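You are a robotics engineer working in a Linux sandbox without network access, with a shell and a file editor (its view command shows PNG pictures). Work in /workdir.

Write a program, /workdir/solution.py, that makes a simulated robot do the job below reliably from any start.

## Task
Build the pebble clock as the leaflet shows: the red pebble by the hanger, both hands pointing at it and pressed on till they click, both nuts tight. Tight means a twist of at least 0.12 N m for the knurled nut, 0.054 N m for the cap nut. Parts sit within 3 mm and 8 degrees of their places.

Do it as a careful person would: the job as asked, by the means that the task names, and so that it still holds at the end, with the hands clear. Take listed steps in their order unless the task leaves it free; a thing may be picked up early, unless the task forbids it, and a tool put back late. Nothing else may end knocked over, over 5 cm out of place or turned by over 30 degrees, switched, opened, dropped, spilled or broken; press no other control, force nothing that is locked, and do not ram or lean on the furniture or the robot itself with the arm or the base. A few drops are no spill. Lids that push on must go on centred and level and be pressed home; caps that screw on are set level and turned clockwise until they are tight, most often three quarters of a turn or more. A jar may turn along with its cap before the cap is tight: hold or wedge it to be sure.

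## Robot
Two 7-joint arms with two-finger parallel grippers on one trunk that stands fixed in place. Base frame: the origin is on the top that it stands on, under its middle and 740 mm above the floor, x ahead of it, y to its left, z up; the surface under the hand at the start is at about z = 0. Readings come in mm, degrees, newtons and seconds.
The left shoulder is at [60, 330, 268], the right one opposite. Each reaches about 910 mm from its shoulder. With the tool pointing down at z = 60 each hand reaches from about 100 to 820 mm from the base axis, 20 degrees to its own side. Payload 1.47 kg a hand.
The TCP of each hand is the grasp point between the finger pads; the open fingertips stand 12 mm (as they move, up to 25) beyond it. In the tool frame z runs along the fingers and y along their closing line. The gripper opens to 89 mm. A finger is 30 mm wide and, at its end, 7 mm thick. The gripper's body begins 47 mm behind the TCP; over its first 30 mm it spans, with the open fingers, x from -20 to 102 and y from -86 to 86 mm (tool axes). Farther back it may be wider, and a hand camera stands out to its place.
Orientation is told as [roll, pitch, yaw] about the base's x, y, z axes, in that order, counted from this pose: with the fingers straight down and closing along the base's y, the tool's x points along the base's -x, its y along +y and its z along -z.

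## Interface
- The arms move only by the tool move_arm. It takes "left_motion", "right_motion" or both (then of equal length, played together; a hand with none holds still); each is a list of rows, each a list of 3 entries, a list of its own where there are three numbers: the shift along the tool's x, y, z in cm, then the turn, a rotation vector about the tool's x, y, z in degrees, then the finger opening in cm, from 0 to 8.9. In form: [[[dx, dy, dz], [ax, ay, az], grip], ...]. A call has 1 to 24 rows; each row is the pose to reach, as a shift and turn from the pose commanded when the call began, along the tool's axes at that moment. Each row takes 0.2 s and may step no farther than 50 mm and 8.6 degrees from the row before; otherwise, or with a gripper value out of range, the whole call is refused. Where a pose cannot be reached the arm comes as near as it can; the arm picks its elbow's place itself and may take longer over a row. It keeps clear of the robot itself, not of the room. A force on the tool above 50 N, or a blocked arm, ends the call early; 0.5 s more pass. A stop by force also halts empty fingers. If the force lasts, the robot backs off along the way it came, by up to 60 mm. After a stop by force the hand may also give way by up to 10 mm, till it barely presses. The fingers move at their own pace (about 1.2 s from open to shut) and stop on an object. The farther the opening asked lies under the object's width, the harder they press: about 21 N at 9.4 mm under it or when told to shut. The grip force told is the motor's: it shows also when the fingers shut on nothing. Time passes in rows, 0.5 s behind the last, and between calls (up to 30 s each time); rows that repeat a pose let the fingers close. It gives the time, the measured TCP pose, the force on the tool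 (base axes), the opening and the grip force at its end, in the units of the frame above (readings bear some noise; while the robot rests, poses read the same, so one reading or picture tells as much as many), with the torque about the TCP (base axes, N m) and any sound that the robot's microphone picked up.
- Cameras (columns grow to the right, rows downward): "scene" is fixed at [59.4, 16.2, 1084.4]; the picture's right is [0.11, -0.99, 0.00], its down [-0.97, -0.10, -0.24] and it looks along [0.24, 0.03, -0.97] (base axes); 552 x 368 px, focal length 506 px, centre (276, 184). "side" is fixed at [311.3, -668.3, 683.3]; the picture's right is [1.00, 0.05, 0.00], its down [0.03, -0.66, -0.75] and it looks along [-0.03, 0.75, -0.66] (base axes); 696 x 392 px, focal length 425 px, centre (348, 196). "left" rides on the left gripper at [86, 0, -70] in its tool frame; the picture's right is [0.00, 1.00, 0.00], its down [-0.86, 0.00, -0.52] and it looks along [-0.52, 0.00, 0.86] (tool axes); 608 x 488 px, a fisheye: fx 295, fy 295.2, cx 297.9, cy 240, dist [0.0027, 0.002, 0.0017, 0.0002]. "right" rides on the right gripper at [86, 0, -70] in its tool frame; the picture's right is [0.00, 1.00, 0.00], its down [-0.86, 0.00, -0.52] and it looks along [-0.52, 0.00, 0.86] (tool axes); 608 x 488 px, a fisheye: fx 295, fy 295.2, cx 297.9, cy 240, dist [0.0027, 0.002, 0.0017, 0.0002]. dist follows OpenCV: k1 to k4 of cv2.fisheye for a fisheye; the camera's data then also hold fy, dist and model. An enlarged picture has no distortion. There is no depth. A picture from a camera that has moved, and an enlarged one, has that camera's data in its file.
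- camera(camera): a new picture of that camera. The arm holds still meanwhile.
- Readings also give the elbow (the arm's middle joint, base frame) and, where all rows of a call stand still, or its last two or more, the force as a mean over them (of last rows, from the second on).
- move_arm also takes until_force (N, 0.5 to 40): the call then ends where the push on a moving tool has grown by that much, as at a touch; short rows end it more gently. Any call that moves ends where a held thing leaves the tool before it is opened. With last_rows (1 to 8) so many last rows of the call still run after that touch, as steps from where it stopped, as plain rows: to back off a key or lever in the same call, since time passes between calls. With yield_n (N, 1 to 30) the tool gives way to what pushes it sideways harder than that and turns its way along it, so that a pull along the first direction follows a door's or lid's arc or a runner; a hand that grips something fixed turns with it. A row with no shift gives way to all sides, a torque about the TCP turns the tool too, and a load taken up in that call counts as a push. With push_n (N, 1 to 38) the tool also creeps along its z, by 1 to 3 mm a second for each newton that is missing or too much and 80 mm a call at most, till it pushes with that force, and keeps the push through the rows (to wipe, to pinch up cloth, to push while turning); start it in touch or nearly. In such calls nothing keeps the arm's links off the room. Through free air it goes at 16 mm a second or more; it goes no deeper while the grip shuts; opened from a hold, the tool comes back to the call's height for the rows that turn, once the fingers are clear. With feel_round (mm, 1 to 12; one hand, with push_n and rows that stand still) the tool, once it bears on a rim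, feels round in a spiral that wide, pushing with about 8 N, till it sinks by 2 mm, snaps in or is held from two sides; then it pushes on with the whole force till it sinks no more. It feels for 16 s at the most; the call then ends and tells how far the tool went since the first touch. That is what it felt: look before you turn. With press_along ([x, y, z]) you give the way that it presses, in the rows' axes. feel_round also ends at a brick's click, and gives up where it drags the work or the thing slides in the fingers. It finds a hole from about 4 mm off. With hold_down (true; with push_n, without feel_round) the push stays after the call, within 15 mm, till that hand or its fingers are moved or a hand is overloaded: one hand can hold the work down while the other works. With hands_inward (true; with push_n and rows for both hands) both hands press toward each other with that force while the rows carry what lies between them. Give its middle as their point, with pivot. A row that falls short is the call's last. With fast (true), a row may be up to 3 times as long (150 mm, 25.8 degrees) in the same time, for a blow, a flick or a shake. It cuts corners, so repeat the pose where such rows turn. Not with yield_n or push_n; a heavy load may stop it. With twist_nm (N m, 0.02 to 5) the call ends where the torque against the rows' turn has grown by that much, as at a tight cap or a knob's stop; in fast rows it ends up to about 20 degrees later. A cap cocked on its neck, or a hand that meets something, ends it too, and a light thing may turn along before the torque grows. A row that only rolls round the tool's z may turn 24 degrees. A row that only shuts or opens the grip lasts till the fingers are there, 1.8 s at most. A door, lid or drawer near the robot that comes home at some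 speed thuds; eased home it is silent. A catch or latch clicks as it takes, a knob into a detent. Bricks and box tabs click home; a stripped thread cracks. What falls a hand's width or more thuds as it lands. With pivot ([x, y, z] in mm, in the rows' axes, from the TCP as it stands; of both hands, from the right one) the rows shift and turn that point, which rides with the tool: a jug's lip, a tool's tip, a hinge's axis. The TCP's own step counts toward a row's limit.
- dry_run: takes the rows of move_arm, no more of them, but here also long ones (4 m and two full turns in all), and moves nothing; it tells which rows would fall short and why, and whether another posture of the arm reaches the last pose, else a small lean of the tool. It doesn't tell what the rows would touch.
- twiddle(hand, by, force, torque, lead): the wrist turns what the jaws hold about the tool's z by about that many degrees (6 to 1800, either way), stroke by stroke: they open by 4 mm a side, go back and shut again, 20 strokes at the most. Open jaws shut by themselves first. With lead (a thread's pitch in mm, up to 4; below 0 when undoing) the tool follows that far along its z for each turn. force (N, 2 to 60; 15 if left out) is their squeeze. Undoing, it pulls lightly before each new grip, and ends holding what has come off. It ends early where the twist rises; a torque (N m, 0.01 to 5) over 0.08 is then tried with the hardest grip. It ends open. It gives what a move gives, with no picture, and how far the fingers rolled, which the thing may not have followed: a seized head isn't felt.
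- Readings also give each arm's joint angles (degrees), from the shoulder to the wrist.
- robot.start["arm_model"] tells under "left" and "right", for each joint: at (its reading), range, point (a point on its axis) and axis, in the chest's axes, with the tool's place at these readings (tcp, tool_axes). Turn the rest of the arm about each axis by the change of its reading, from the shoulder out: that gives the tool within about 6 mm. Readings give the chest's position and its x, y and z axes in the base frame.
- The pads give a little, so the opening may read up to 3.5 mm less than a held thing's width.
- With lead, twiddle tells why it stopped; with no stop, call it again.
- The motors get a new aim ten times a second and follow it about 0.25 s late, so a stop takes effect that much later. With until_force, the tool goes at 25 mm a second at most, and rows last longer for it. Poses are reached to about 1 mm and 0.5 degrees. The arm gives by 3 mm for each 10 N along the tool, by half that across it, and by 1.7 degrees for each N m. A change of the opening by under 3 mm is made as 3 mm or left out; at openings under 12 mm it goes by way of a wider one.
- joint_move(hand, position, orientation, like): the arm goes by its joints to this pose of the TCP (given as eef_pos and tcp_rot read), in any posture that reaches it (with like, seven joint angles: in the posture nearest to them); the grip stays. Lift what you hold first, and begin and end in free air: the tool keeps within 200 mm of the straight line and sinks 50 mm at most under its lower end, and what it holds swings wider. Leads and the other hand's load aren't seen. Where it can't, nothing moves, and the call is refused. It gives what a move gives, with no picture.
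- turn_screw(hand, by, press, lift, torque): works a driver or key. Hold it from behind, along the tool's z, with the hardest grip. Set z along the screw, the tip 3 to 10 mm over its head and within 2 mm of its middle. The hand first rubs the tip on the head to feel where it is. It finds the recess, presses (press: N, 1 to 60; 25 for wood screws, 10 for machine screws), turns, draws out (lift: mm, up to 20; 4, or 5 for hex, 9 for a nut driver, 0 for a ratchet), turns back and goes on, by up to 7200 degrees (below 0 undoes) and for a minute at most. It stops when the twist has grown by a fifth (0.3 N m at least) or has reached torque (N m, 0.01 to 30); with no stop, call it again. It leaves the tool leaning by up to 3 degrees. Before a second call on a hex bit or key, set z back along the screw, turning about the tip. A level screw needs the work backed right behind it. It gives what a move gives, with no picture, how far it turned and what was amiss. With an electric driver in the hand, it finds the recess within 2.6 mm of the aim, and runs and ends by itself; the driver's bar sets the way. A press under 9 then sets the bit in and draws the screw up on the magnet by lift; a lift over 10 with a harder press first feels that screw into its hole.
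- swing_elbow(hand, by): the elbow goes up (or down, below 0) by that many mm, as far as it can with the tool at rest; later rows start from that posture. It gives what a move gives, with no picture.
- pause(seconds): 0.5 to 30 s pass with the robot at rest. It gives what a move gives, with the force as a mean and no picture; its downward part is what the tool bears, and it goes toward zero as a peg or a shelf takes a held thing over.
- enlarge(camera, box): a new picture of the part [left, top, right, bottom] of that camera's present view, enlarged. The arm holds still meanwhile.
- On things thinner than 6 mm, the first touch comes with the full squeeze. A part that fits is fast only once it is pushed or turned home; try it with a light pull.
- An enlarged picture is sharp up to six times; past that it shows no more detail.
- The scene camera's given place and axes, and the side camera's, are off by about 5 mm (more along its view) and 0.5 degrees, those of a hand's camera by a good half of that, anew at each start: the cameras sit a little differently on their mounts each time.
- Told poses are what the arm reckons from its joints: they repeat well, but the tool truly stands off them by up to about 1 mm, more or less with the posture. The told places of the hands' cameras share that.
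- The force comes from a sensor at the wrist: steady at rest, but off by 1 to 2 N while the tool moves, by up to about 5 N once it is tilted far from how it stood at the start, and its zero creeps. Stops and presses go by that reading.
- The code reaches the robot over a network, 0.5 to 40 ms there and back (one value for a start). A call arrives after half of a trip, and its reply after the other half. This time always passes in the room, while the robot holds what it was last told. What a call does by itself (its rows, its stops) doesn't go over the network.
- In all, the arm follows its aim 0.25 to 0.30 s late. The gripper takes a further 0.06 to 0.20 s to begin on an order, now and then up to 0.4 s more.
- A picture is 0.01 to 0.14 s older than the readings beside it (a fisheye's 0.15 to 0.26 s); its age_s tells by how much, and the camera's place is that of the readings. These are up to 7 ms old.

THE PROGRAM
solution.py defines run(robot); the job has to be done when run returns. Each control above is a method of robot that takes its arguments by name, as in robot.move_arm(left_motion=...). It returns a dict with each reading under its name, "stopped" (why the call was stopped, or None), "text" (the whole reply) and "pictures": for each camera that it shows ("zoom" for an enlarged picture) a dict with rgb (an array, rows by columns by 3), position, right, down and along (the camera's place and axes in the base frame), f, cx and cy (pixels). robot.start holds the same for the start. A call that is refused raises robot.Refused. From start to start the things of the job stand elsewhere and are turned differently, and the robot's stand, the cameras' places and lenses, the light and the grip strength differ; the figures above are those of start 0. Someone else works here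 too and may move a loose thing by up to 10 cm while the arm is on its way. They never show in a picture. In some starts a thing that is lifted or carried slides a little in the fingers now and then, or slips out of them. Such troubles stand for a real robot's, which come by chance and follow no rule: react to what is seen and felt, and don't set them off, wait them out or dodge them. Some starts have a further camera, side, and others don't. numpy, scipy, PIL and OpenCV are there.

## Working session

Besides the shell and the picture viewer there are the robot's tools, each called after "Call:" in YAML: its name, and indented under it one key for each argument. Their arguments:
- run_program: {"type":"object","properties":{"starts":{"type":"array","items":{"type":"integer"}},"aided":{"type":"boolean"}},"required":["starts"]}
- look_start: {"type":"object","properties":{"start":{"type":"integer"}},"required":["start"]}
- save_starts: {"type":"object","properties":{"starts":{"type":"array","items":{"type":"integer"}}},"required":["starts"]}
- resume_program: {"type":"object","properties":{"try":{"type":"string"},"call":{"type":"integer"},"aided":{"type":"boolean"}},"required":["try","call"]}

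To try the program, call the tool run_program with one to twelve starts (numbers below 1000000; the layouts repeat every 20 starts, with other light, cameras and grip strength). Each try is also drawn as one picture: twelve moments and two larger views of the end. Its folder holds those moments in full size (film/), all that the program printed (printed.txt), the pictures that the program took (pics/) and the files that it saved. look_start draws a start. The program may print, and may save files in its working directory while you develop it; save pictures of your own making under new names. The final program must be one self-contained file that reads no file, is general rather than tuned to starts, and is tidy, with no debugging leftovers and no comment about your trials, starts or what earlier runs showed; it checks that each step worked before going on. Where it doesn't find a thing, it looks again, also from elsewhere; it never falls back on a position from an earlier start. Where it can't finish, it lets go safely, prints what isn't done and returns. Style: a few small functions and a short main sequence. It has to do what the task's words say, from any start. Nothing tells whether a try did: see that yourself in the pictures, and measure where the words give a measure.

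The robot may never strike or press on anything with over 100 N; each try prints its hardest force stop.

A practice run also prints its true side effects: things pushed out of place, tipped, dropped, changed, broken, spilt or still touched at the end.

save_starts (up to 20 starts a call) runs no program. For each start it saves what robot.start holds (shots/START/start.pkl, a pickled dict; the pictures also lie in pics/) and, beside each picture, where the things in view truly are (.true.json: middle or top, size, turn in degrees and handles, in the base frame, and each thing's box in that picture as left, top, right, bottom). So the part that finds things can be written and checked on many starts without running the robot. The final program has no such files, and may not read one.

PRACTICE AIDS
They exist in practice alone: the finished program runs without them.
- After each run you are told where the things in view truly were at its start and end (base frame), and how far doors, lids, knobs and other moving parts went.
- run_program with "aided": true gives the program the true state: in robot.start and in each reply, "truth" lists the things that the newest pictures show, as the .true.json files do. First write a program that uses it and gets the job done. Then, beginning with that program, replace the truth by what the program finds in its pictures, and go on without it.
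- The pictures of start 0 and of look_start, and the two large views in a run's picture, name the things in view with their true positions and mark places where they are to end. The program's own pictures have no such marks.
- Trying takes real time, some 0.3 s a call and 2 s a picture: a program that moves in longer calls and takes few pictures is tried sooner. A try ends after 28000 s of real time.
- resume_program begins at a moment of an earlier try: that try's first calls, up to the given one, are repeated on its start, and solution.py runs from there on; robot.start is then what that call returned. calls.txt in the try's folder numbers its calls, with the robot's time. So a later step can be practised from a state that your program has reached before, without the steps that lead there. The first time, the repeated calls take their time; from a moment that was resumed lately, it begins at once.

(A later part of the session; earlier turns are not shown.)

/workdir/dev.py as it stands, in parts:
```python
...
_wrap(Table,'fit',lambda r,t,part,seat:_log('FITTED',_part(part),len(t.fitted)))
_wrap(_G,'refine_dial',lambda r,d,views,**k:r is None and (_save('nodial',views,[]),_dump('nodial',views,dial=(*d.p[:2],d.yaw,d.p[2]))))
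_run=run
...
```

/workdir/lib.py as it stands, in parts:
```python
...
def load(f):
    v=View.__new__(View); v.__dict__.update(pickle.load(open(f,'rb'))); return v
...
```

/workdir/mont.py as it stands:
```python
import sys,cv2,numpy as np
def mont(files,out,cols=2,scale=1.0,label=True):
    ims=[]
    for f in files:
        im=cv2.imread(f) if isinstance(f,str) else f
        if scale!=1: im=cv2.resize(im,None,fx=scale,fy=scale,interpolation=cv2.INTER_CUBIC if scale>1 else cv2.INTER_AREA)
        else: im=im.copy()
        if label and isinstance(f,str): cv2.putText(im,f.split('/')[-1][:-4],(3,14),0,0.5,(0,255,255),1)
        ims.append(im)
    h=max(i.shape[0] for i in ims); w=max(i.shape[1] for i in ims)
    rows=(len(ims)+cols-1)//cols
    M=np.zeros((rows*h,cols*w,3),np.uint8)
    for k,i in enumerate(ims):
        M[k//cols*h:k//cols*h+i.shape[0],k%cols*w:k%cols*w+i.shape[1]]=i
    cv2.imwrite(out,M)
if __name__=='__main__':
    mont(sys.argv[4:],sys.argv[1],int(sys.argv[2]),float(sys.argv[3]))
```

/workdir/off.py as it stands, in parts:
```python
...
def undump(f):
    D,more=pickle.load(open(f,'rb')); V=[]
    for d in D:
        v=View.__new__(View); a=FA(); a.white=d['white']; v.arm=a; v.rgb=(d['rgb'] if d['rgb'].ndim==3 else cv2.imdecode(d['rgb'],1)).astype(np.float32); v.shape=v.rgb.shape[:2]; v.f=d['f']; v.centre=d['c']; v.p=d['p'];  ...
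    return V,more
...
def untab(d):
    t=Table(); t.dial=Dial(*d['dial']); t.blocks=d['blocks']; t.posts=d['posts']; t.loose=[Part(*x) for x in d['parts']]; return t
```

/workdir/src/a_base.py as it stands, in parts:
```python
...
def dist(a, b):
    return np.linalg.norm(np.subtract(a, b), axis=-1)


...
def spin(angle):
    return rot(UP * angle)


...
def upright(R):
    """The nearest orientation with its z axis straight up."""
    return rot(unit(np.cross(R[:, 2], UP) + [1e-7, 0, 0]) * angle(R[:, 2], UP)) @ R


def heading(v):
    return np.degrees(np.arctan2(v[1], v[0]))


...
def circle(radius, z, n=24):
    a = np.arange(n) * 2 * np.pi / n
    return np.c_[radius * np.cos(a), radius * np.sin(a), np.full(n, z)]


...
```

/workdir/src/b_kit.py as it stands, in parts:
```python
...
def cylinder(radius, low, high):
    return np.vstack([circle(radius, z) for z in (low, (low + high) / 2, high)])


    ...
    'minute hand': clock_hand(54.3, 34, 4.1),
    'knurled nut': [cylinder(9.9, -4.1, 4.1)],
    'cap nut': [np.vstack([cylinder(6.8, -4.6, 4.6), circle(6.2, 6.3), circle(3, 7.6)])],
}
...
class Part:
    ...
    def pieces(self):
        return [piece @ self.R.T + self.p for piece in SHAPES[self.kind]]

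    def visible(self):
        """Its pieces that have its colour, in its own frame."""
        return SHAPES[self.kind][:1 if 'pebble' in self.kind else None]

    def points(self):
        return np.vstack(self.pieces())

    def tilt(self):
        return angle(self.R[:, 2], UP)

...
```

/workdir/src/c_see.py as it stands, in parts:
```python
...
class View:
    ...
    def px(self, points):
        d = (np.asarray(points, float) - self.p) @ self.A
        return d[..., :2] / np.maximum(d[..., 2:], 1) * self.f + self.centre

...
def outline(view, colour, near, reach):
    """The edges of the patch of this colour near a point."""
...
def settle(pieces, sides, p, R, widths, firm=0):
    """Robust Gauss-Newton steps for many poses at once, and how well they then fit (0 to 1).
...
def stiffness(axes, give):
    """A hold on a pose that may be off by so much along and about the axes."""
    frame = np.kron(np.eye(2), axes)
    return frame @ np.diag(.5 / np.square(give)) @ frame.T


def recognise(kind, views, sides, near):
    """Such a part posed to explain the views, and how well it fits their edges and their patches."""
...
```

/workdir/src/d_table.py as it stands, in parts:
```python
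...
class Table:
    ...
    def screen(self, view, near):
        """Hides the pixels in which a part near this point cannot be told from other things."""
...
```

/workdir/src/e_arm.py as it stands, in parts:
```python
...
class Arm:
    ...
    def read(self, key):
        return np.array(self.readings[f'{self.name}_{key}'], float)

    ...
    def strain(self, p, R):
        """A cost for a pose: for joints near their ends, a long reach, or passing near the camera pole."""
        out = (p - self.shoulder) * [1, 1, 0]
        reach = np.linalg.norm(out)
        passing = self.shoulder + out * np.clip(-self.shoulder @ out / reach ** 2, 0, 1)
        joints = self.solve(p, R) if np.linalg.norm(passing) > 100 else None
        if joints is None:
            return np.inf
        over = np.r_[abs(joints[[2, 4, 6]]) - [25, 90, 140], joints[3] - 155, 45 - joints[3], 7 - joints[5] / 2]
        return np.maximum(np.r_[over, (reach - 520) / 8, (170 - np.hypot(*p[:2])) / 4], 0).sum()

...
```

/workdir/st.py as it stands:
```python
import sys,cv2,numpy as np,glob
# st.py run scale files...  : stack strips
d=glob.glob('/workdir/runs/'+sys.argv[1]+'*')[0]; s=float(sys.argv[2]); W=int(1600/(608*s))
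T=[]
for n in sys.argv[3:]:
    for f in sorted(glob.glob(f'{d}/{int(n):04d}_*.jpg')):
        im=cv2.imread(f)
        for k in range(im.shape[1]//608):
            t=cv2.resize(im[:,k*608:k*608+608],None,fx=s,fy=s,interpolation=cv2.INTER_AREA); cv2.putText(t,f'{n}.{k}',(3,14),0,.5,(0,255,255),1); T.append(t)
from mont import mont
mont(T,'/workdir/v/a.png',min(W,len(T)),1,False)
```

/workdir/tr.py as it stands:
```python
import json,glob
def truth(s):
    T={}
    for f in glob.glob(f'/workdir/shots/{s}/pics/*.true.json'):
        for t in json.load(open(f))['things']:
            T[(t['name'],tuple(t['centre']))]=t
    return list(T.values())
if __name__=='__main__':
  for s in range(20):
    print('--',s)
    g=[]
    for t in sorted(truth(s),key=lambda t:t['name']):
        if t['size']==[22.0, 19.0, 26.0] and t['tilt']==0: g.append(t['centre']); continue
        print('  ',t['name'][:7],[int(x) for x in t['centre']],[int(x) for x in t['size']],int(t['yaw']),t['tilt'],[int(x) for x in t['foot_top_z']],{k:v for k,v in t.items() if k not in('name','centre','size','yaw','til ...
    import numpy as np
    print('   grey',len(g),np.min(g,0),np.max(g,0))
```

View /workdir/v/a.png

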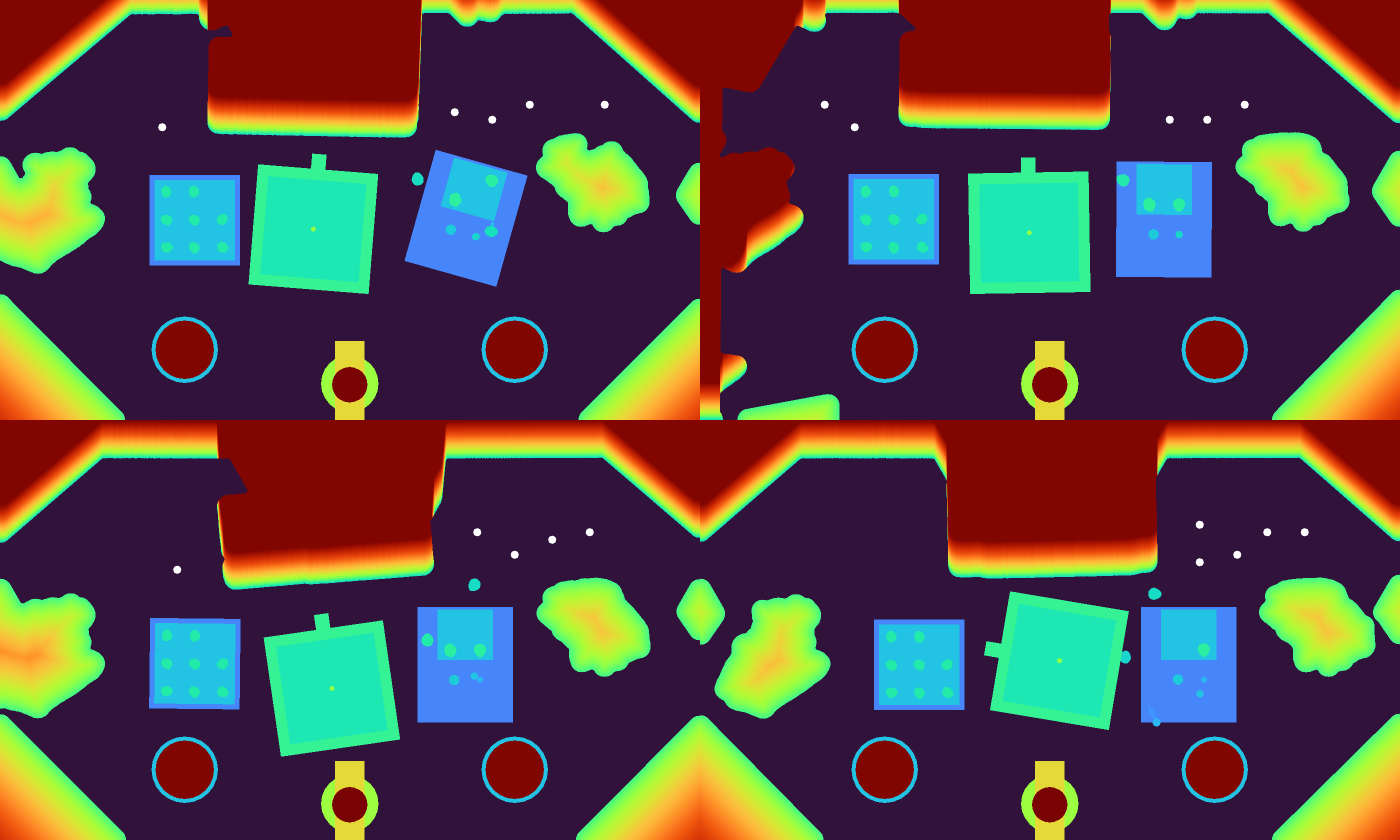

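Call:
run_program:
  starts: [12,3,14,18,0,7]
  aided: true

```text
start 12: the program ran to its end; ended at 439 s after 225 calls; force stops 0; side effects: clock nut is still touched; picture: runs/024_start12/film.png
truly, at the start (base frame, mm): clock dial middle [307.0, 40.0, 33.0], turned -89.0 degrees; pegged pebble middle [349.0, -200.0, 24.0], turned -152.0 degrees; pegged pebble middle [264.0, 366.0, 23.0], turned 85.0 degrees; pegged pebble middle [264.0, 310.0, 23.0], turned -155.0 degrees; pegged pebble middle [349.0, -260.0, 24.0], turned 14.0 degrees; pegged pebble middle [264.0, 254.0, 23.0], turned 43.0 degrees; pegged pebble middle [320.0, 366.0, 23.0], turned -129.0 degrees; pegged pebble middle [398.0, -147.0, 22.0], turned -104.0 degrees; pegged pebble middle [320.0, 310.0, 23.0], turned -136.0 degrees; pegged pebble middle [320.0, 254.0, 23.0], turned 129.0 degrees; pegged pebble middle [454.0, -225.0, 14.0], turned -64.0 degrees; pegged pebble middle [376.0, 366.0, 23.0], turned 177.0 degrees; pegged pebble middle [376.0, 310.0, 23.0], turned -177.0 degrees; knurled nut middle [290.0, -208.0, 18.0], turned 90.0 degrees; hour hand middle [237.0, -116.0, 5.0], turned 69.0 degrees; minute hand middle [341.0, -368.0, 5.0], turned 157.0 degrees
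truly, at the end (base frame, mm): clock dial middle [307.0, 40.0, 33.0], turned -89.0 degrees; pegged pebble middle [349.0, -200.0, 24.0], turned -152.0 degrees; pegged pebble middle [264.0, 366.0, 23.0], turned 85.0 degrees; pegged pebble middle [264.0, 310.0, 23.0], turned -155.0 degrees; pegged pebble middle [349.0, -260.0, 24.0], turned 14.0 degrees; pegged pebble middle [264.0, 254.0, 23.0], turned 43.0 degrees; pegged pebble middle [320.0, 366.0, 23.0], turned -129.0 degrees; pegged pebble middle [398.0, -147.0, 22.0], turned -104.0 degrees; pegged pebble middle [320.0, 310.0, 23.0], turned -136.0 degrees; pegged pebble middle [320.0, 254.0, 23.0], turned 129.0 degrees; pegged pebble middle [454.0, -225.0, 14.0], turned -64.0 degrees; pegged pebble middle [376.0, 366.0, 23.0], turned 177.0 degrees; pegged pebble middle [376.0, 310.0, 23.0], turned -177.0 degrees; knurled nut middle [293.0, 39.0, 77.0], turned 90.0 degrees; hour hand middle [237.0, -116.0, 5.0], turned 69.0 degrees; minute hand middle [341.0, -368.0, 5.0], turned 157.0 degrees
Traceback (most recent call last):

start 3: the program ran to its end; ended at 539 s after 272 calls; force stops 0; side effects: clock nut is still touched; picture: runs/024_start3/film.png
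truly, at the start (base frame, mm): clock dial middle [341.0, 68.0, 33.0], turned -95.0 degrees; pegged pebble middle [341.0, -223.0, 24.0], turned -157.0 degrees; pegged pebble middle [264.0, 366.0, 23.0], turned 85.0 degrees; pegged pebble middle [264.0, 310.0, 23.0], turned -155.0 degrees; pegged pebble middle [336.0, -282.0, 24.0], turned 9.0 degrees; pegged pebble middle [264.0, 254.0, 23.0], turned 43.0 degrees; pegged pebble middle [320.0, 366.0, 23.0], turned -129.0 degrees; pegged pebble middle [417.0, -111.0, 14.0], turned 42.0 degrees; pegged pebble middle [320.0, 310.0, 23.0], turned -136.0 degrees; pegged pebble middle [320.0, 254.0, 23.0], turned 129.0 degrees; pegged pebble middle [480.0, -230.0, 14.0], turned 42.0 degrees; pegged pebble middle [376.0, 366.0, 23.0], turned 177.0 degrees; pegged pebble middle [376.0, 310.0, 23.0], turned -177.0 degrees; knurled nut middle [281.0, -226.0, 18.0], turned 86.0 degrees; hour hand middle [227.0, -155.0, 13.0], turned -60.0 degrees; minute hand middle [244.0, -332.0, 13.0], turned -96.0 degrees
truly, at the end (base frame, mm): clock dial middle [341.0, 68.0, 33.0], turned -95.0 degrees; pegged pebble middle [341.0, -223.0, 24.0], turned -157.0 degrees; pegged pebble middle [264.0, 366.0, 23.0], turned 85.0 degrees; pegged pebble middle [264.0, 310.0, 23.0], turned -155.0 degrees; pegged pebble middle [336.0, -282.0, 24.0], turned 9.0 degrees; pegged pebble middle [264.0, 254.0, 23.0], turned 43.0 degrees; pegged pebble middle [320.0, 366.0, 23.0], turned -129.0 degrees; pegged pebble middle [417.0, -111.0, 14.0], turned 42.0 degrees; pegged pebble middle [320.0, 310.0, 23.0], turned -136.0 degrees; pegged pebble middle [320.0, 254.0, 23.0], turned 129.0 degrees; pegged pebble middle [480.0, -230.0, 14.0], turned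 42.0 degrees; pegged pebble middle [376.0, 366.0, 23.0], turned 177.0 degrees; pegged pebble middle [376.0, 310.0, 23.0], turned -177.0 degrees; knurled nut middle [326.0, 67.0, 77.0], turned 138.0 degrees; hour hand middle [227.0, -155.0, 13.0], turned -60.0 degrees; minute hand middle [244.0, -332.0, 13.0], turned -96.0 degrees
Looking again: the part slipped out of the fingers
Traceback (most recent call last):

start 14: the program ran to its end; ended at 466 s after 238 calls; force stops 0; side effects: clock nut is still touched; picture: runs/024_start14/film.png
truly, at the start (base frame, mm): clock dial middle [326.0, 30.0, 33.0], turned 8.0 degrees; pegged pebble middle [349.0, -200.0, 24.0], turned -152.0 degrees; pegged pebble middle [264.0, 366.0, 23.0], turned 85.0 degrees; pegged pebble middle [264.0, 310.0, 23.0], turned -155.0 degrees; pegged pebble middle [349.0, -260.0, 24.0], turned 14.0 degrees; pegged pebble middle [264.0, 254.0, 23.0], turned 43.0 degrees; pegged pebble middle [320.0, 366.0, 23.0], turned -129.0 degrees; pegged pebble middle [465.0, -180.0, 14.0], turned -19.0 degrees; pegged pebble middle [320.0, 310.0, 23.0], turned -136.0 degrees; pegged pebble middle [320.0, 254.0, 23.0], turned 129.0 degrees; pegged pebble middle [446.0, -267.0, 14.0], turned -90.0 degrees; pegged pebble middle [376.0, 366.0, 23.0], turned 177.0 degrees; pegged pebble middle [376.0, 310.0, 23.0], turned -177.0 degrees; knurled nut middle [290.0, -208.0, 18.0], turned 90.0 degrees; hour hand middle [242.0, -160.0, 13.0], turned -1.0 degrees; minute hand middle [268.0, -430.0, 5.0], turned -173.0 degrees
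truly, at the end (base frame, mm): clock dial middle [326.0, 30.0, 33.0], turned 8.0 degrees; pegged pebble middle [349.0, -200.0, 24.0], turned -152.0 degrees; pegged pebble middle [264.0, 366.0, 23.0], turned 85.0 degrees; pegged pebble middle [264.0, 310.0, 23.0], turned -155.0 degrees; pegged pebble middle [349.0, -260.0, 24.0], turned 14.0 degrees; pegged pebble middle [264.0, 254.0, 23.0], turned 43.0 degrees; pegged pebble middle [320.0, 366.0, 23.0], turned -129.0 degrees; pegged pebble middle [465.0, -180.0, 14.0], turned -19.0 degrees; pegged pebble middle [320.0, 310.0, 23.0], turned -136.0 degrees; pegged pebble middle [320.0, 254.0, 23.0], turned 129.0 degrees; pegged pebble middle [446.0, -267.0, 14.0], turned -90.0 degrees; pegged pebble middle [376.0, 366.0, 23.0], turned 177.0 degrees; pegged pebble middle [376.0, 310.0, 23.0], turned -177.0 degrees; knurled nut middle [328.0, 15.0, 77.0], turned 82.0 degrees; hour hand middle [242.0, -160.0, 13.0], turned -1.0 degrees; minute hand middle [268.0, -430.0, 5.0], turned -173.0 degrees
Traceback (most recent call last):

start 18: the program ran to its end; ended at 381 s after 195 calls; force stops 0; side effects: clock nut is still touched; picture: runs/024_start18/film.png
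truly, at the start (base frame, mm): clock dial middle [318.0, 14.0, 33.0], turned -90.0 degrees; pegged pebble middle [349.0, -250.0, 24.0], turned -152.0 degrees; pegged pebble middle [264.0, 316.0, 23.0], turned 85.0 degrees; pegged pebble middle [264.0, 260.0, 23.0], turned -155.0 degrees; pegged pebble middle [349.0, -310.0, 24.0], turned 14.0 degrees; pegged pebble middle [264.0, 204.0, 23.0], turned 43.0 degrees; pegged pebble middle [320.0, 316.0, 23.0], turned -129.0 degrees; pegged pebble middle [441.0, -190.0, 14.0], turned 98.0 degrees; pegged pebble middle [320.0, 260.0, 23.0], turned -136.0 degrees; pegged pebble middle [320.0, 204.0, 23.0], turned 129.0 degrees; pegged pebble middle [463.0, -299.0, 14.0], turned -172.0 degrees; pegged pebble middle [376.0, 316.0, 23.0], turned 177.0 degrees; pegged pebble middle [376.0, 260.0, 23.0], turned -177.0 degrees; knurled nut middle [290.0, -258.0, 18.0], turned 90.0 degrees; hour hand middle [161.0, -167.0, 5.0], turned -52.0 degrees; minute hand middle [252.0, -436.0, 5.0], turned 80.0 degrees
truly, at the end (base frame, mm): clock dial middle [318.0, 14.0, 33.0], turned -90.0 degrees; pegged pebble middle [349.0, -250.0, 24.0], turned -152.0 degrees; pegged pebble middle [264.0, 316.0, 23.0], turned 85.0 degrees; pegged pebble middle [264.0, 260.0, 23.0], turned -155.0 degrees; pegged pebble middle [349.0, -310.0, 24.0], turned 14.0 degrees; pegged pebble middle [264.0, 204.0, 23.0], turned 43.0 degrees; pegged pebble middle [320.0, 316.0, 23.0], turned -129.0 degrees; pegged pebble middle [441.0, -190.0, 14.0], turned 98.0 degrees; pegged pebble middle [320.0, 260.0, 23.0], turned -136.0 degrees; pegged pebble middle [320.0, 204.0, 23.0], turned 129.0 degrees; pegged pebble middle [463.0, -299.0, 14.0], turned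 -172.0 degrees; pegged pebble middle [376.0, 316.0, 23.0], turned 177.0 degrees; pegged pebble middle [376.0, 260.0, 23.0], turned -177.0 degrees; knurled nut middle [304.0, 14.0, 77.0], turned 90.0 degrees; hour hand middle [161.0, -167.0, 5.0], turned -52.0 degrees; minute hand middle [252.0, -436.0, 5.0], turned 80.0 degrees
Traceback (most recent call last):

start 0: the program ran to its end; ended at 442 s after 220 calls; force stops 0; side effects: clock nut is still touched; picture: runs/024_start0/film.png
truly, at the start (base frame, mm): clock dial middle [315.0, 71.0, 33.0], turned -95.0 degrees; pegged pebble middle [360.0, -212.0, 24.0], turned -168.0 degrees; pegged pebble middle [264.0, 366.0, 23.0], turned 85.0 degrees; pegged pebble middle [264.0, 310.0, 23.0], turned -155.0 degrees; pegged pebble middle [300.0, -285.0, 17.0], turned 76.0 degrees; pegged pebble middle [264.0, 254.0, 23.0], turned 43.0 degrees; pegged pebble middle [320.0, 366.0, 23.0], turned -129.0 degrees; pegged pebble middle [402.0, -136.0, 14.0], turned -154.0 degrees; pegged pebble middle [320.0, 310.0, 23.0], turned -136.0 degrees; pegged pebble middle [320.0, 254.0, 23.0], turned 129.0 degrees; pegged pebble middle [399.0, -284.0, 24.0], turned -113.0 degrees; pegged pebble middle [376.0, 366.0, 23.0], turned 177.0 degrees; pegged pebble middle [376.0, 310.0, 23.0], turned -177.0 degrees; knurled nut middle [300.0, -203.0, 18.0], turned 74.0 degrees; hour hand middle [229.0, -96.0, 5.0], turned -125.0 degrees; minute hand middle [214.0, -297.0, 15.0], turned -55.0 degrees
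truly, at the end (base frame, mm): clock dial middle [315.0, 71.0, 33.0], turned -95.0 degrees; pegged pebble middle [360.0, -212.0, 24.0], turned -168.0 degrees; pegged pebble middle [264.0, 366.0, 23.0], turned 85.0 degrees; pegged pebble middle [264.0, 310.0, 23.0], turned -155.0 degrees; pegged pebble middle [300.0, -285.0, 17.0], turned 76.0 degrees; pegged pebble middle [264.0, 254.0, 23.0], turned 43.0 degrees; pegged pebble middle [320.0, 366.0, 23.0], turned -129.0 degrees; pegged pebble middle [402.0, -136.0, 14.0], turned -154.0 degrees; pegged pebble middle [320.0, 310.0, 23.0], turned -136.0 degrees; pegged pebble middle [320.0, 254.0, 23.0], turned 129.0 degrees; pegged pebble middle [399.0, -284.0, 24.0], turned -113.0 degrees; pegged pebble middle [376.0, 366.0, 23.0], turned 177.0 degrees; pegged pebble middle [376.0, 310.0, 23.0], turned -177.0 degrees; knurled nut middle [299.0, 72.0, 78.0], turned 75.0 degrees; hour hand middle [229.0, -96.0, 5.0], turned -125.0 degrees; minute hand middle [214.0, -297.0, 15.0], turned -55.0 degrees
Traceback (most recent call last):

start 7: the program ran to its end; ended at 536 s after 267 calls; force stops 0; side effects: clock nut is still touched; picture: runs/024_start7/film.png
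truly, at the start (base frame, mm): clock dial middle [281.0, -6.0, 33.0], turned -10.0 degrees; pegged pebble middle [287.0, -149.0, 11.0], turned 21.0 degrees; pegged pebble middle [214.0, 316.0, 23.0], turned 85.0 degrees; pegged pebble middle [214.0, 260.0, 23.0], turned -155.0 degrees; pegged pebble middle [299.0, -310.0, 24.0], turned 14.0 degrees; pegged pebble middle [214.0, 204.0, 23.0], turned 43.0 degrees; pegged pebble middle [270.0, 316.0, 23.0], turned -129.0 degrees; pegged pebble middle [413.0, -211.0, 14.0], turned 98.0 degrees; pegged pebble middle [270.0, 260.0, 23.0], turned -136.0 degrees; pegged pebble middle [270.0, 204.0, 23.0], turned 129.0 degrees; pegged pebble middle [411.0, -320.0, 14.0], turned -143.0 degrees; pegged pebble middle [326.0, 316.0, 23.0], turned 177.0 degrees; pegged pebble middle [326.0, 260.0, 23.0], turned -177.0 degrees; knurled nut middle [240.0, -258.0, 18.0], turned 90.0 degrees; hour hand middle [169.0, -209.0, 13.0], turned -65.0 degrees; minute hand middle [62.0, -188.0, 5.0], turned -48.0 degrees
truly, at the end (base frame, mm): clock dial middle [281.0, -6.0, 33.0], turned -10.0 degrees; pegged pebble middle [287.0, -149.0, 11.0], turned 21.0 degrees; pegged pebble middle [214.0, 316.0, 23.0], turned 85.0 degrees; pegged pebble middle [214.0, 260.0, 23.0], turned -155.0 degrees; pegged pebble middle [299.0, -310.0, 24.0], turned 14.0 degrees; pegged pebble middle [214.0, 204.0, 23.0], turned 43.0 degrees; pegged pebble middle [270.0, 316.0, 23.0], turned -129.0 degrees; pegged pebble middle [413.0, -211.0, 14.0], turned 98.0 degrees; pegged pebble middle [270.0, 260.0, 23.0], turned -136.0 degrees; pegged pebble middle [270.0, 204.0, 23.0], turned 129.0 degrees; pegged pebble middle [411.0, -320.0, 14.0], turned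 -143.0 degrees; pegged pebble middle [326.0, 316.0, 23.0], turned 177.0 degrees; pegged pebble middle [326.0, 260.0, 23.0], turned -177.0 degrees; knurled nut middle [278.0, -18.0, 77.0], turned 90.0 degrees; hour hand middle [169.0, -209.0, 13.0], turned -65.0 degrees; minute hand middle [62.0, -188.0, 5.0], turned -48.0 degrees
Looking again: the knurled nut is no longer where it was
Traceback (most recent call last):
```

```bash
cd /workdir; tail -14 runs/024_start12/log.txt | cut -c1-200; grep -h "None" runs/024*/log.txt | cut -c1-170; grep -A8 PLAN runs/024_start3/log.txt | head -12| cut -c1-220;  grep -A3 PLAN runs/024_start7/log.txt | head -3| cut -c1-220
```

```text
    self.mount(plan)
    ~~~~~~~~~~^^^^^^
  File "solution.py", line 1252, in mount
    self.sight_dial(arm)
    ~~~~~~~~~~~~~~~^^^^^
  File "solution.py", line 1399, in new
    r=old(*a,**k); _S['dt']=time.time()-t
  File "solution.py", line 1159, in sight_dial
    dial = refine_dial(self.table.dial, views, 16)
  File "solution.py", line 1400, in new
    if after: after(r,*a,**k)
              ~~~~~^^^^^^^^^^
TypeError: <lambda>() takes 3 positional arguments but 4 were given
 248   439 end
  82   151 locate dark [210.0, -36.0, 9.0] 4 r [] -> None  17s
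 102   186 locate dark [295.0, -40.0, 9.0] 5 r [('bla', 0.0, 0.14), ('gre', 0.0, 0.14), ('hou', 0.0, 0.41)] -> None  13s
 174   315 locate dark [383.0, 160.0, 43.0] 5 l [] -> None  14s
  75   134 locate dark [294.0, 158.0, 9.0] 4 l [] -> None  9s
  79   141 locate dark [353.0, 160.0, 9.0] 2 l [] -> None  4s
 153   268 locate dark [371.0, -43.0, 43.0] 2 r [] -> None  7s
 165   291 locate dark [291.0, -75.0, 9.0] 4 r [] -> None  11s
 180   317 locate dark [241.0, -116.0, 9.0] 5 r [('bla', 0.0, 0.1), ('gre', 0.56, 0.11), ('hou', 0.5, 0.23)] -> None  15s
 184   326 locate dark [211.0, -76.0, 9.0] 2 r [] -> None  5s
  80   146 locate dark [223.0, 117.0, 9.0] 5 l [] -> None  14s
  94   176 locate dark [258.0, 124.0, 9.0] 5 l [] -> None  14s
  99   184 locate dark [284.0, 127.0, 9.0] 2 l [] -> None  5s
 111   205 locate dark [371.0, 141.0, 9.0] 5 l [('bla', 0.0, 0.09), ('gre', 0.0, 0.09), ('hou', 0.0, 0.3)] -> None  12s
 182   328 locate dark [339.0, -70.0, 43.0] 2 r [] -> None  7s
 186   336 locate dark [292.0, -107.0, 9.0] 2 r [] -> None  5s
  68   126 locate dark [268.0, 129.0, 9.0] 2 l [] -> None  5s
 144   251 locate dark [214.0, -103.0, 9.0] 2 r [] -> None  9s
  68   124 locate dark [239.0, 91.0, 43.0] 2 l [] -> None  5s
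  73   129 locate dark [341.0, 80.0, 43.0] 2 l [] -> None  4s
  82   144 locate dark [361.0, 183.0, 9.0] 4 l [] -> None  9s
  91   162 locate dark [306.0, 187.0, 9.0] 4 l [] -> None  10s
  97   172 locate dark [262.0, 191.0, 9.0] 2 l [] -> None  6s
 177   311 locate dark [296.0, -46.0, 9.0] 4 r [] -> None  12s
 188   332 locate dark [224.0, -40.0, 9.0] 4 r [] -> None  11s
  72   127 locate dark [212.0, 109.0, 9.0] 2 l [] -> None  6s
  77   136 locate dark [255.0, 102.0, 9.0] 2 l [] -> None  5s
  84   152 locate dark [324.0, 91.0, 9.0] 2 l [] -> None  7s
 168   295 locate dark [300.0, -144.0, 9.0] 4 r [] -> None  14s
 180   316 locate dark [182.0, -120.0, 9.0] 2 r [] -> None  5s
 253   437 PLAN knurle [281.8, -225.7, 19.1] t0 h-79 l yaw -244 lean 0 roll 0 off 0.0 depth 2.0 w 19.8 -> [0.0, 0.0] [327.0, 69.0, 61.0] yaw -244 tip 0 t0 short 0.0 cost [36.2] 1.5s
 260   453  inspect #225 knurle [281.8, -225.7, 19.1] t0 h-79 n 76 sc 0.63 fill 0.93 OK ('d', [-0.7, -1.1, 0.2], [0.0, 0.0, 0.0]) | true d[0.1, -0.8, 1.3] t0 y86.0
 263   461    #230 l 3 {'until_force': 4} [280.7, -225.9, 42.1] [0.0, 0.0, 116.0] F [0.8, 0.0, -0.3] g28.8/0
 264   462    #231 l 1 {} [280.6, -225.9, 42.2] [0.0, 0.0, 116.0] F [0.5, -0.2, -0.4] g19.6/24
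 265   463    #232 l 2 {'until_force': 6} [281.7, -227.2, 55.6] [0.0, 0.0, 116.0] F [0.5, -0.2, -1.0] g19.6/24
 266   466    #234 l 14 {} [315.9, -136.4, 100.0] [0.0, 0.0, 115.0] F [0.4, 0.3, -0.2] g10.0/0 stopped in row 5 (left hand): the held thing left the tool
Looking again: the part slipped out of the fingers
 288   503 strays 8 loose 15 fitted 0
 296   520 locate brass [330.0, -178.0, 17.0] 3 r [('knu', 0.63, 0.61), ('cap', 0.55, 0.29)] -> knurle [329.6, -179.7, 12.9] t0 h18 | true d[0.6, 0.3, 0.9] t180 y137.0 8s
 297   520 PLAN knurle [329.6, -179.7, 12.9] t0 h18 r yaw -87 lean 0 roll -0 off 0.0 depth 2.0 w 19.8 -> [0.0, 0.0] [326.0, 69.0, 61.0] yaw -87 tip 0 t0 short 0.0 cost [48.6] 1.3s
 300   525  inspect #263 knurle [329.6, -179.7, 12.9] t0 h18 n 72 sc 0.55 fill 0.93 OK ('d', [0.5, 0.4, 0.1], [-0.0, -0.0, 0.0]) | true d[1.1, 0.7, 1.1] t180 y137.0
 303   533    #268 r 3 {'until_force': 4} [330.1, -179.0, 35.8] [-0.0, 0.0, -88.0] F [0.2, 0.2, 0.0] g28.8/0
 254   436 PLAN knurle [239.6, -256.5, 18.5] t0 h-166 l yaw -211 lean 0 roll 0 off 0.0 depth 2.0 w 19.8 -> [0.0, 0.0] [278.0, -20.0, 61.0] yaw -211 tip 0 t0 short 0.0 cost [39.0] 1.6s
 261   453  inspect #225 knurle [239.6, -256.5, 18.5] t0 h-166 n 71 sc 0.49 fill 0.94 NO ('d', [-0.2, -1.0, 0.1], [0.0, 0.0, 0.0]) | true d[-0.7, 0.5, 0.6] t0 y90.0
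Looking again: the knurled nut is no longer where it was
```

```bash
cd /workdir && sed -i 's/lambda r,d,views,\*\*k:r is None/lambda r,d,views,*a,**k:r is None/' dev.py && grep -n "241.0, -116\|hour h" runs/024*/log.txt | cut -c1-200; cat > t11.py <<'E'
exec(open('off.py').read())
IM=[]; ALL={'knurled nut':[],'cap nut':[]}
for f in sorted(glob.glob('runs/02[34]*/*_loc.pk')):
    V,m=undump(f)
    if m['colour']!='brass' or len(V)<3: continue
    tb=untab(m['table']); near=m['near']; q=tb.loose[-1]; tb.loose=tb.loose[:-1]
    if dist(q.p[:2],near[:2])>15: continue
    [tb.screen(v,near) for v in V]; S=[outline(v,'brass',near,14) for v in V]; ALL[q.kind].append((q,S))
    if len(ALL[q.kind])<3:
        for v in V[:2]:
            c=v.px(q.p).astype(int); im=v.rgb[c[1]-100:c[1]+100,c[0]-100:c[0]+100,::-1].astype(np.uint8); im=cv2.resize(im,None,fx=2,fy=2,interpolation=cv2.INTER_CUBIC)
            h=cv2.convexHull(np.int32((v.px(q.points())-c+100.25)*2)); cv2.polylines(im,[h],True,(0,0,255),1); IM.append(im)
mont(IM,'v/a.png',4,1,False)
def shape(kind,x):
    if kind=='knurled nut': return [np.vstack([circle(x[0],z,48) for z in(-x[1]+x[2],x[1]-x[2])]+[circle(x[0]-x[2],z,48) for z in(-x[1],x[1])])]
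    return [np.vstack([circle(x[0],-4.6,48),circle(x[0],x[1],48),circle(x[2],x[3],48),circle(3,x[4],48)])]
from scipy.optimize import minimize
for kind,x0 in (('knurled nut',[9.9,4.1,.1]),('cap nut',[6.8,4.6,6.2,6.3,7.6])):
    def f(x,show=False):
        r=[settle(shape(kind,x),S,q.p[None],upright(q.R)[None],(.6,.4,.3,.3),stiffness(np.eye(3),(9,9,9,.01,.01,.01))) for q,S in ALL[kind]]
        if show: print(kind,np.round(x,2),np.round([a[2][0] for a in r],2),np.round([a[0][0,2] for a in r],1))
        return -np.mean([a[2][0] for a in r])
    f(x0,1); r=minimize(f,x0,method='Nelder-Mead',options=dict(initial_simplex=np.vstack([x0,x0+np.eye(len(x0))*.4]),xatol=.02,fatol=.001)); f(r.x,1)
E
python3 t11.py
```

```text
runs/024_start0/log.txt:7:  89   162 locate dark [226.0, -95.0, 9.0] 3 r [('bla', 0.0, 0.11), ('gre', 0.61, 0.13), ('hou', 0.81, 0.51)] -> hour h [215.9, -86.8, 5.1] t0 h-35 | true d[-0.5, 0.3, 0.1] t
runs/024_start12/log.txt:20: 180   317 locate dark [241.0, -116.0, 9.0] 5 r [('bla', 0.0, 0.1), ('gre', 0.56, 0.11), ('hou', 0.5, 0.23)] -> None  15s
runs/024_start14/log.txt:22: 195   350 locate dark [243.0, -163.0, 17.0] 3 r [('bla', 0.0, 0.21), ('gre', 0.0, 0.2), ('hou', 0.86, 0.68)] -> hour h [242.8, -175.8, 13.1] t0 h89 | true d[1.1, -0.4, 0.1
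runs/024_start18/log.txt:18: 154   266 locate dark [158.0, -168.0, 9.0] 3 r [('bla', 0.0, 0.15), ('gre', 0.61, 0.18), ('hou', 0.82, 0.77)] -> hour h [148.4, -176.8, 4.8] t0 h38 | true d[-0.4, -0.4, -0
runs/024_start3/log.txt:21: 195   343 locate dark [225.0, -155.0, 17.0] 3 r [('bla', 0.0, 0.08), ('gre', 0.0, 0.09), ('hou', 0.8, 0.42)] -> hour h [213.7, -162.3, 13.0] t0 h30 | true d[0.0, 0.3, 0.0] 
runs/024_start7/log.txt:22: 197   340 locate dark [166.0, -207.0, 17.0] 5 r [('bla', 0.0, 0.11), ('gre', 0.0, 0.12), ('hou', 0.82, 0.45)] -> hour h [154.6, -213.7, 12.9] t0 h25 | true d[-0.5, 1.8, -0.
knurled nut [9.9 4.1 0.1] [0.55 0.55 0.61 0.53 0.54 0.55 0.52 0.58 0.54 0.59 0.57 0.58] [18.9 19.  19.3 18.8 19.3 19.  18.5 18.9 18.8 13.  18.7 18.7]
knurled nut [10.06  4.29  0.06] [0.71 0.72 0.67 0.62 0.68 0.73 0.67 0.72 0.61 0.62 0.73 0.75] [18.6 18.7 18.9 18.8 18.8 18.7 18.1 18.5 18.8 12.7 18.3 18.4]
cap nut [6.8 4.6 6.2 6.3 7.6] [0.56 0.64 0.79 0.69 0.57 0.67 0.65 0.76 0.65 0.69] [19.  19.2 13.1 13.1 18.9 19.7 13.1 12.7 19.  12.9]
cap nut [6.82 5.08 6.21 6.79 7.76] [0.62 0.71 0.82 0.77 0.65 0.72 0.71 0.82 0.73 0.76] [18.6 18.7 12.8 12.6 18.5 19.2 12.6 12.3 18.6 12.5]
```

View /workdir/v/a.png

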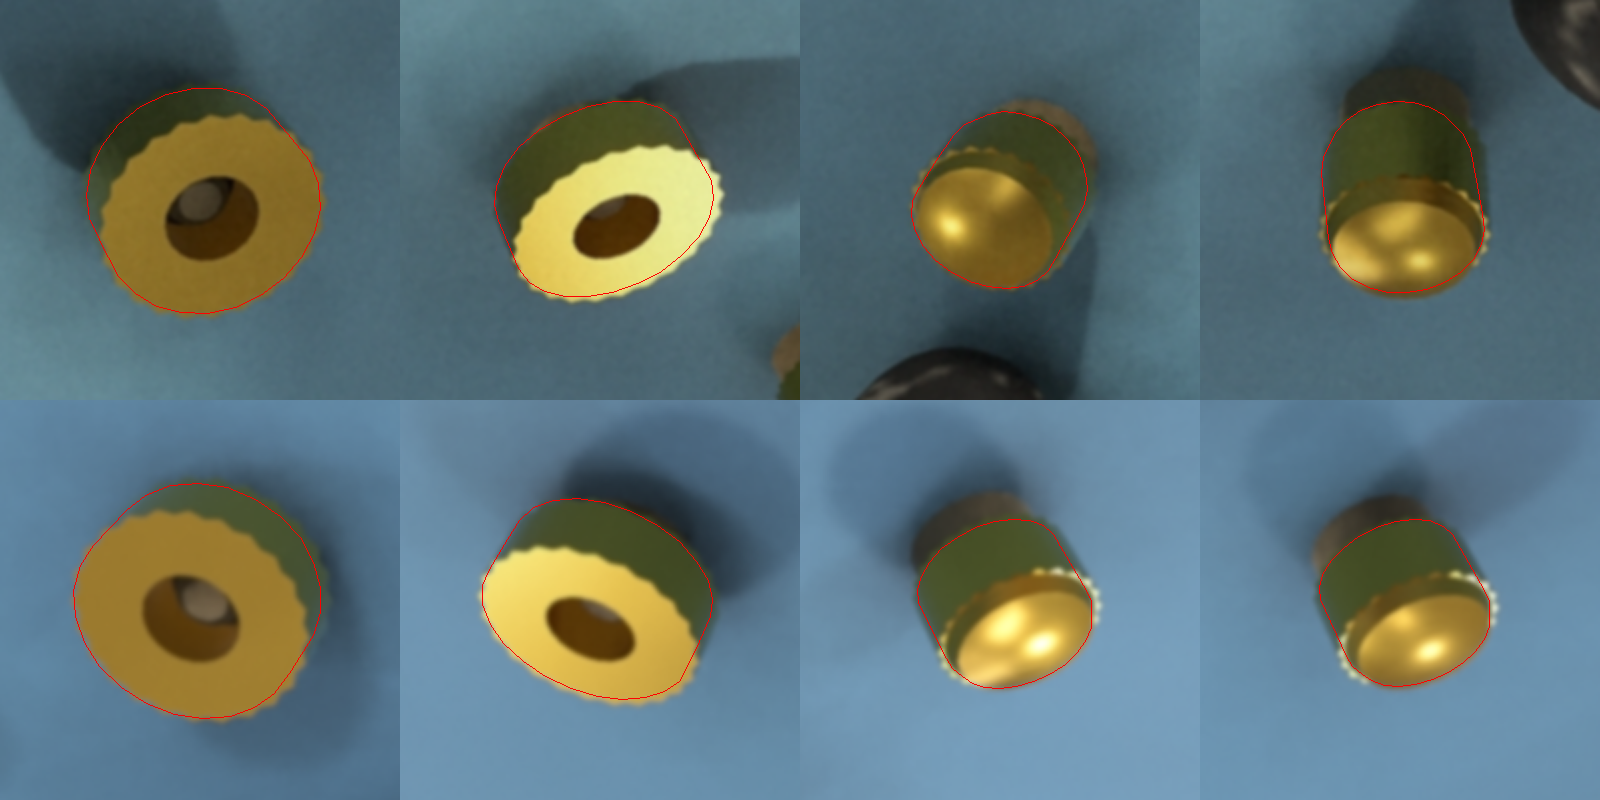

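```bash
cd /workdir && python3 - <<'E'
def sub(f,a,b,n=1):
    s=open(f).read(); assert s.count(a)>=1,(f,a); open(f,'w').write(s.replace(a,b,n))
K='src/b_kit.py'; A='src/e_arm.py'
sub(K,"cylinder(9.9, -4.1, 4.1)","cylinder(10.1, -4.3, 4.3)"); sub(K,"cylinder(6.8, -4.6, 4.6), circle(6.2, 6.3), circle(3, 7.6)","cylinder(6.9, -4.6, 5), circle(6.2, 6.8), circle(3, 7.8)")
sub(A,"joints[3] - 155","joints[3] - 164"); sub(A,"(reach - 520) / 8","(reach - 480) / 8")
E
ls runs/024_start12/*loc.jpg | xargs -n1 basename | tr '\n' ' '; python3 - <<'E'
import glob,pickle
for f in sorted(glob.glob('/workdir/runs/024_start12/*loc.pk')):
    m=pickle.load(open(f,'rb'))[1]
    if abs(m['near'][0]-241)<2: print(f); n=f.split('/')[-1][:4]
import os; os.system(f'python3 st.py 024_start12 .52 {int(n)}')
E
```

```text
0077_loc.jpg 0081_loc.jpg 0087_loc.jpg 0094_loc.jpg 0101_loc.jpg 0109_loc.jpg 0116_loc.jpg 0122_loc.jpg 0129_loc.jpg 0135_loc.jpg 0142_loc.jpg 0152_loc.jpg 0164_loc.jpg 0169_loc.jpg 0175_loc.jpg 0181_loc.jpg 0188_loc.jpg 0194_loc.jpg 0201_loc.jpg 0208_loc.jpg 0214_loc.jpg /workdir/runs/024_start12/0164_loc.pk
```

View /workdir/v/a.png

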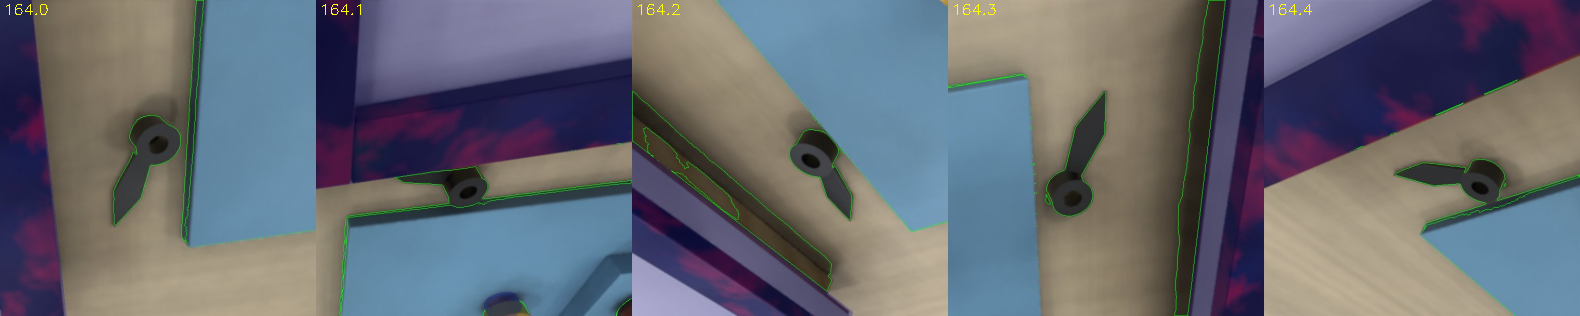

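```bash
cd /workdir && cat > t12.py <<'E'
exec(open('off.py').read())
np.set_printoptions(precision=2,suppress=True,linewidth=200)
V,m=undump('runs/024_start12/0164_loc.pk'); tb=untab(m['table']); near=m['near']; [tb.screen(v,near) for v in V]
for n in (3,4,5):
    S=[outline(v,'dark',near,14) for v in V[:n]]; rays=np.vstack(S)
    middle=least_squares(lambda x: rays.reshape(-1, 4) @ np.r_[x, 1], near, loss='cauchy', f_scale=15).x
    R=spin(159); p=np.array([237,-116,4.6])-15.4*R[:,0]; P=Part('hour hand',p,R)
    print([len(s) for s in S],middle,np.mean([x.mean(0) for x in P.pieces()],0),settle(P.visible(),S,p[None],R[None],(1,.6,.4,.3,.3))[::2])
    q,a,b=recognise('hour hand',V[:n],S,near); print(q.p,q.tilt(),heading(q.R[:,0]),a,b)
E
python3 t12.py
```

```text
[124, 208, 137] [ 242.59 -120.58   10.74] [ 234.33 -114.98    1.68] (array([[ 251.33, -121.31,    5.23]]), array([0.53]))
[ 229.58 -114.7    -2.26] 117.28456555786417 -9.29846723300615 0.47125859306183165 0.26994263908606214
[124, 208, 137, 133] [ 240.96 -120.14   10.6 ] [ 234.33 -114.98    1.68] (array([[ 251.45, -121.37,    5.27]]), array([0.58]))
[ 255.26 -130.02   15.88] 15.477801278466798 144.67147187267457 0.0 0.2678257904249606
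[124, 208, 137, 133, 297] [ 243.03 -120.96   10.89] [ 234.33 -114.98    1.68] (array([[ 251.46, -121.41,    5.27]]), array([0.51]))
[ 231.56 -110.5     0.25] 133.49961417364142 -43.983802024877974 0.5401578025305342 0.22995706983266834
```

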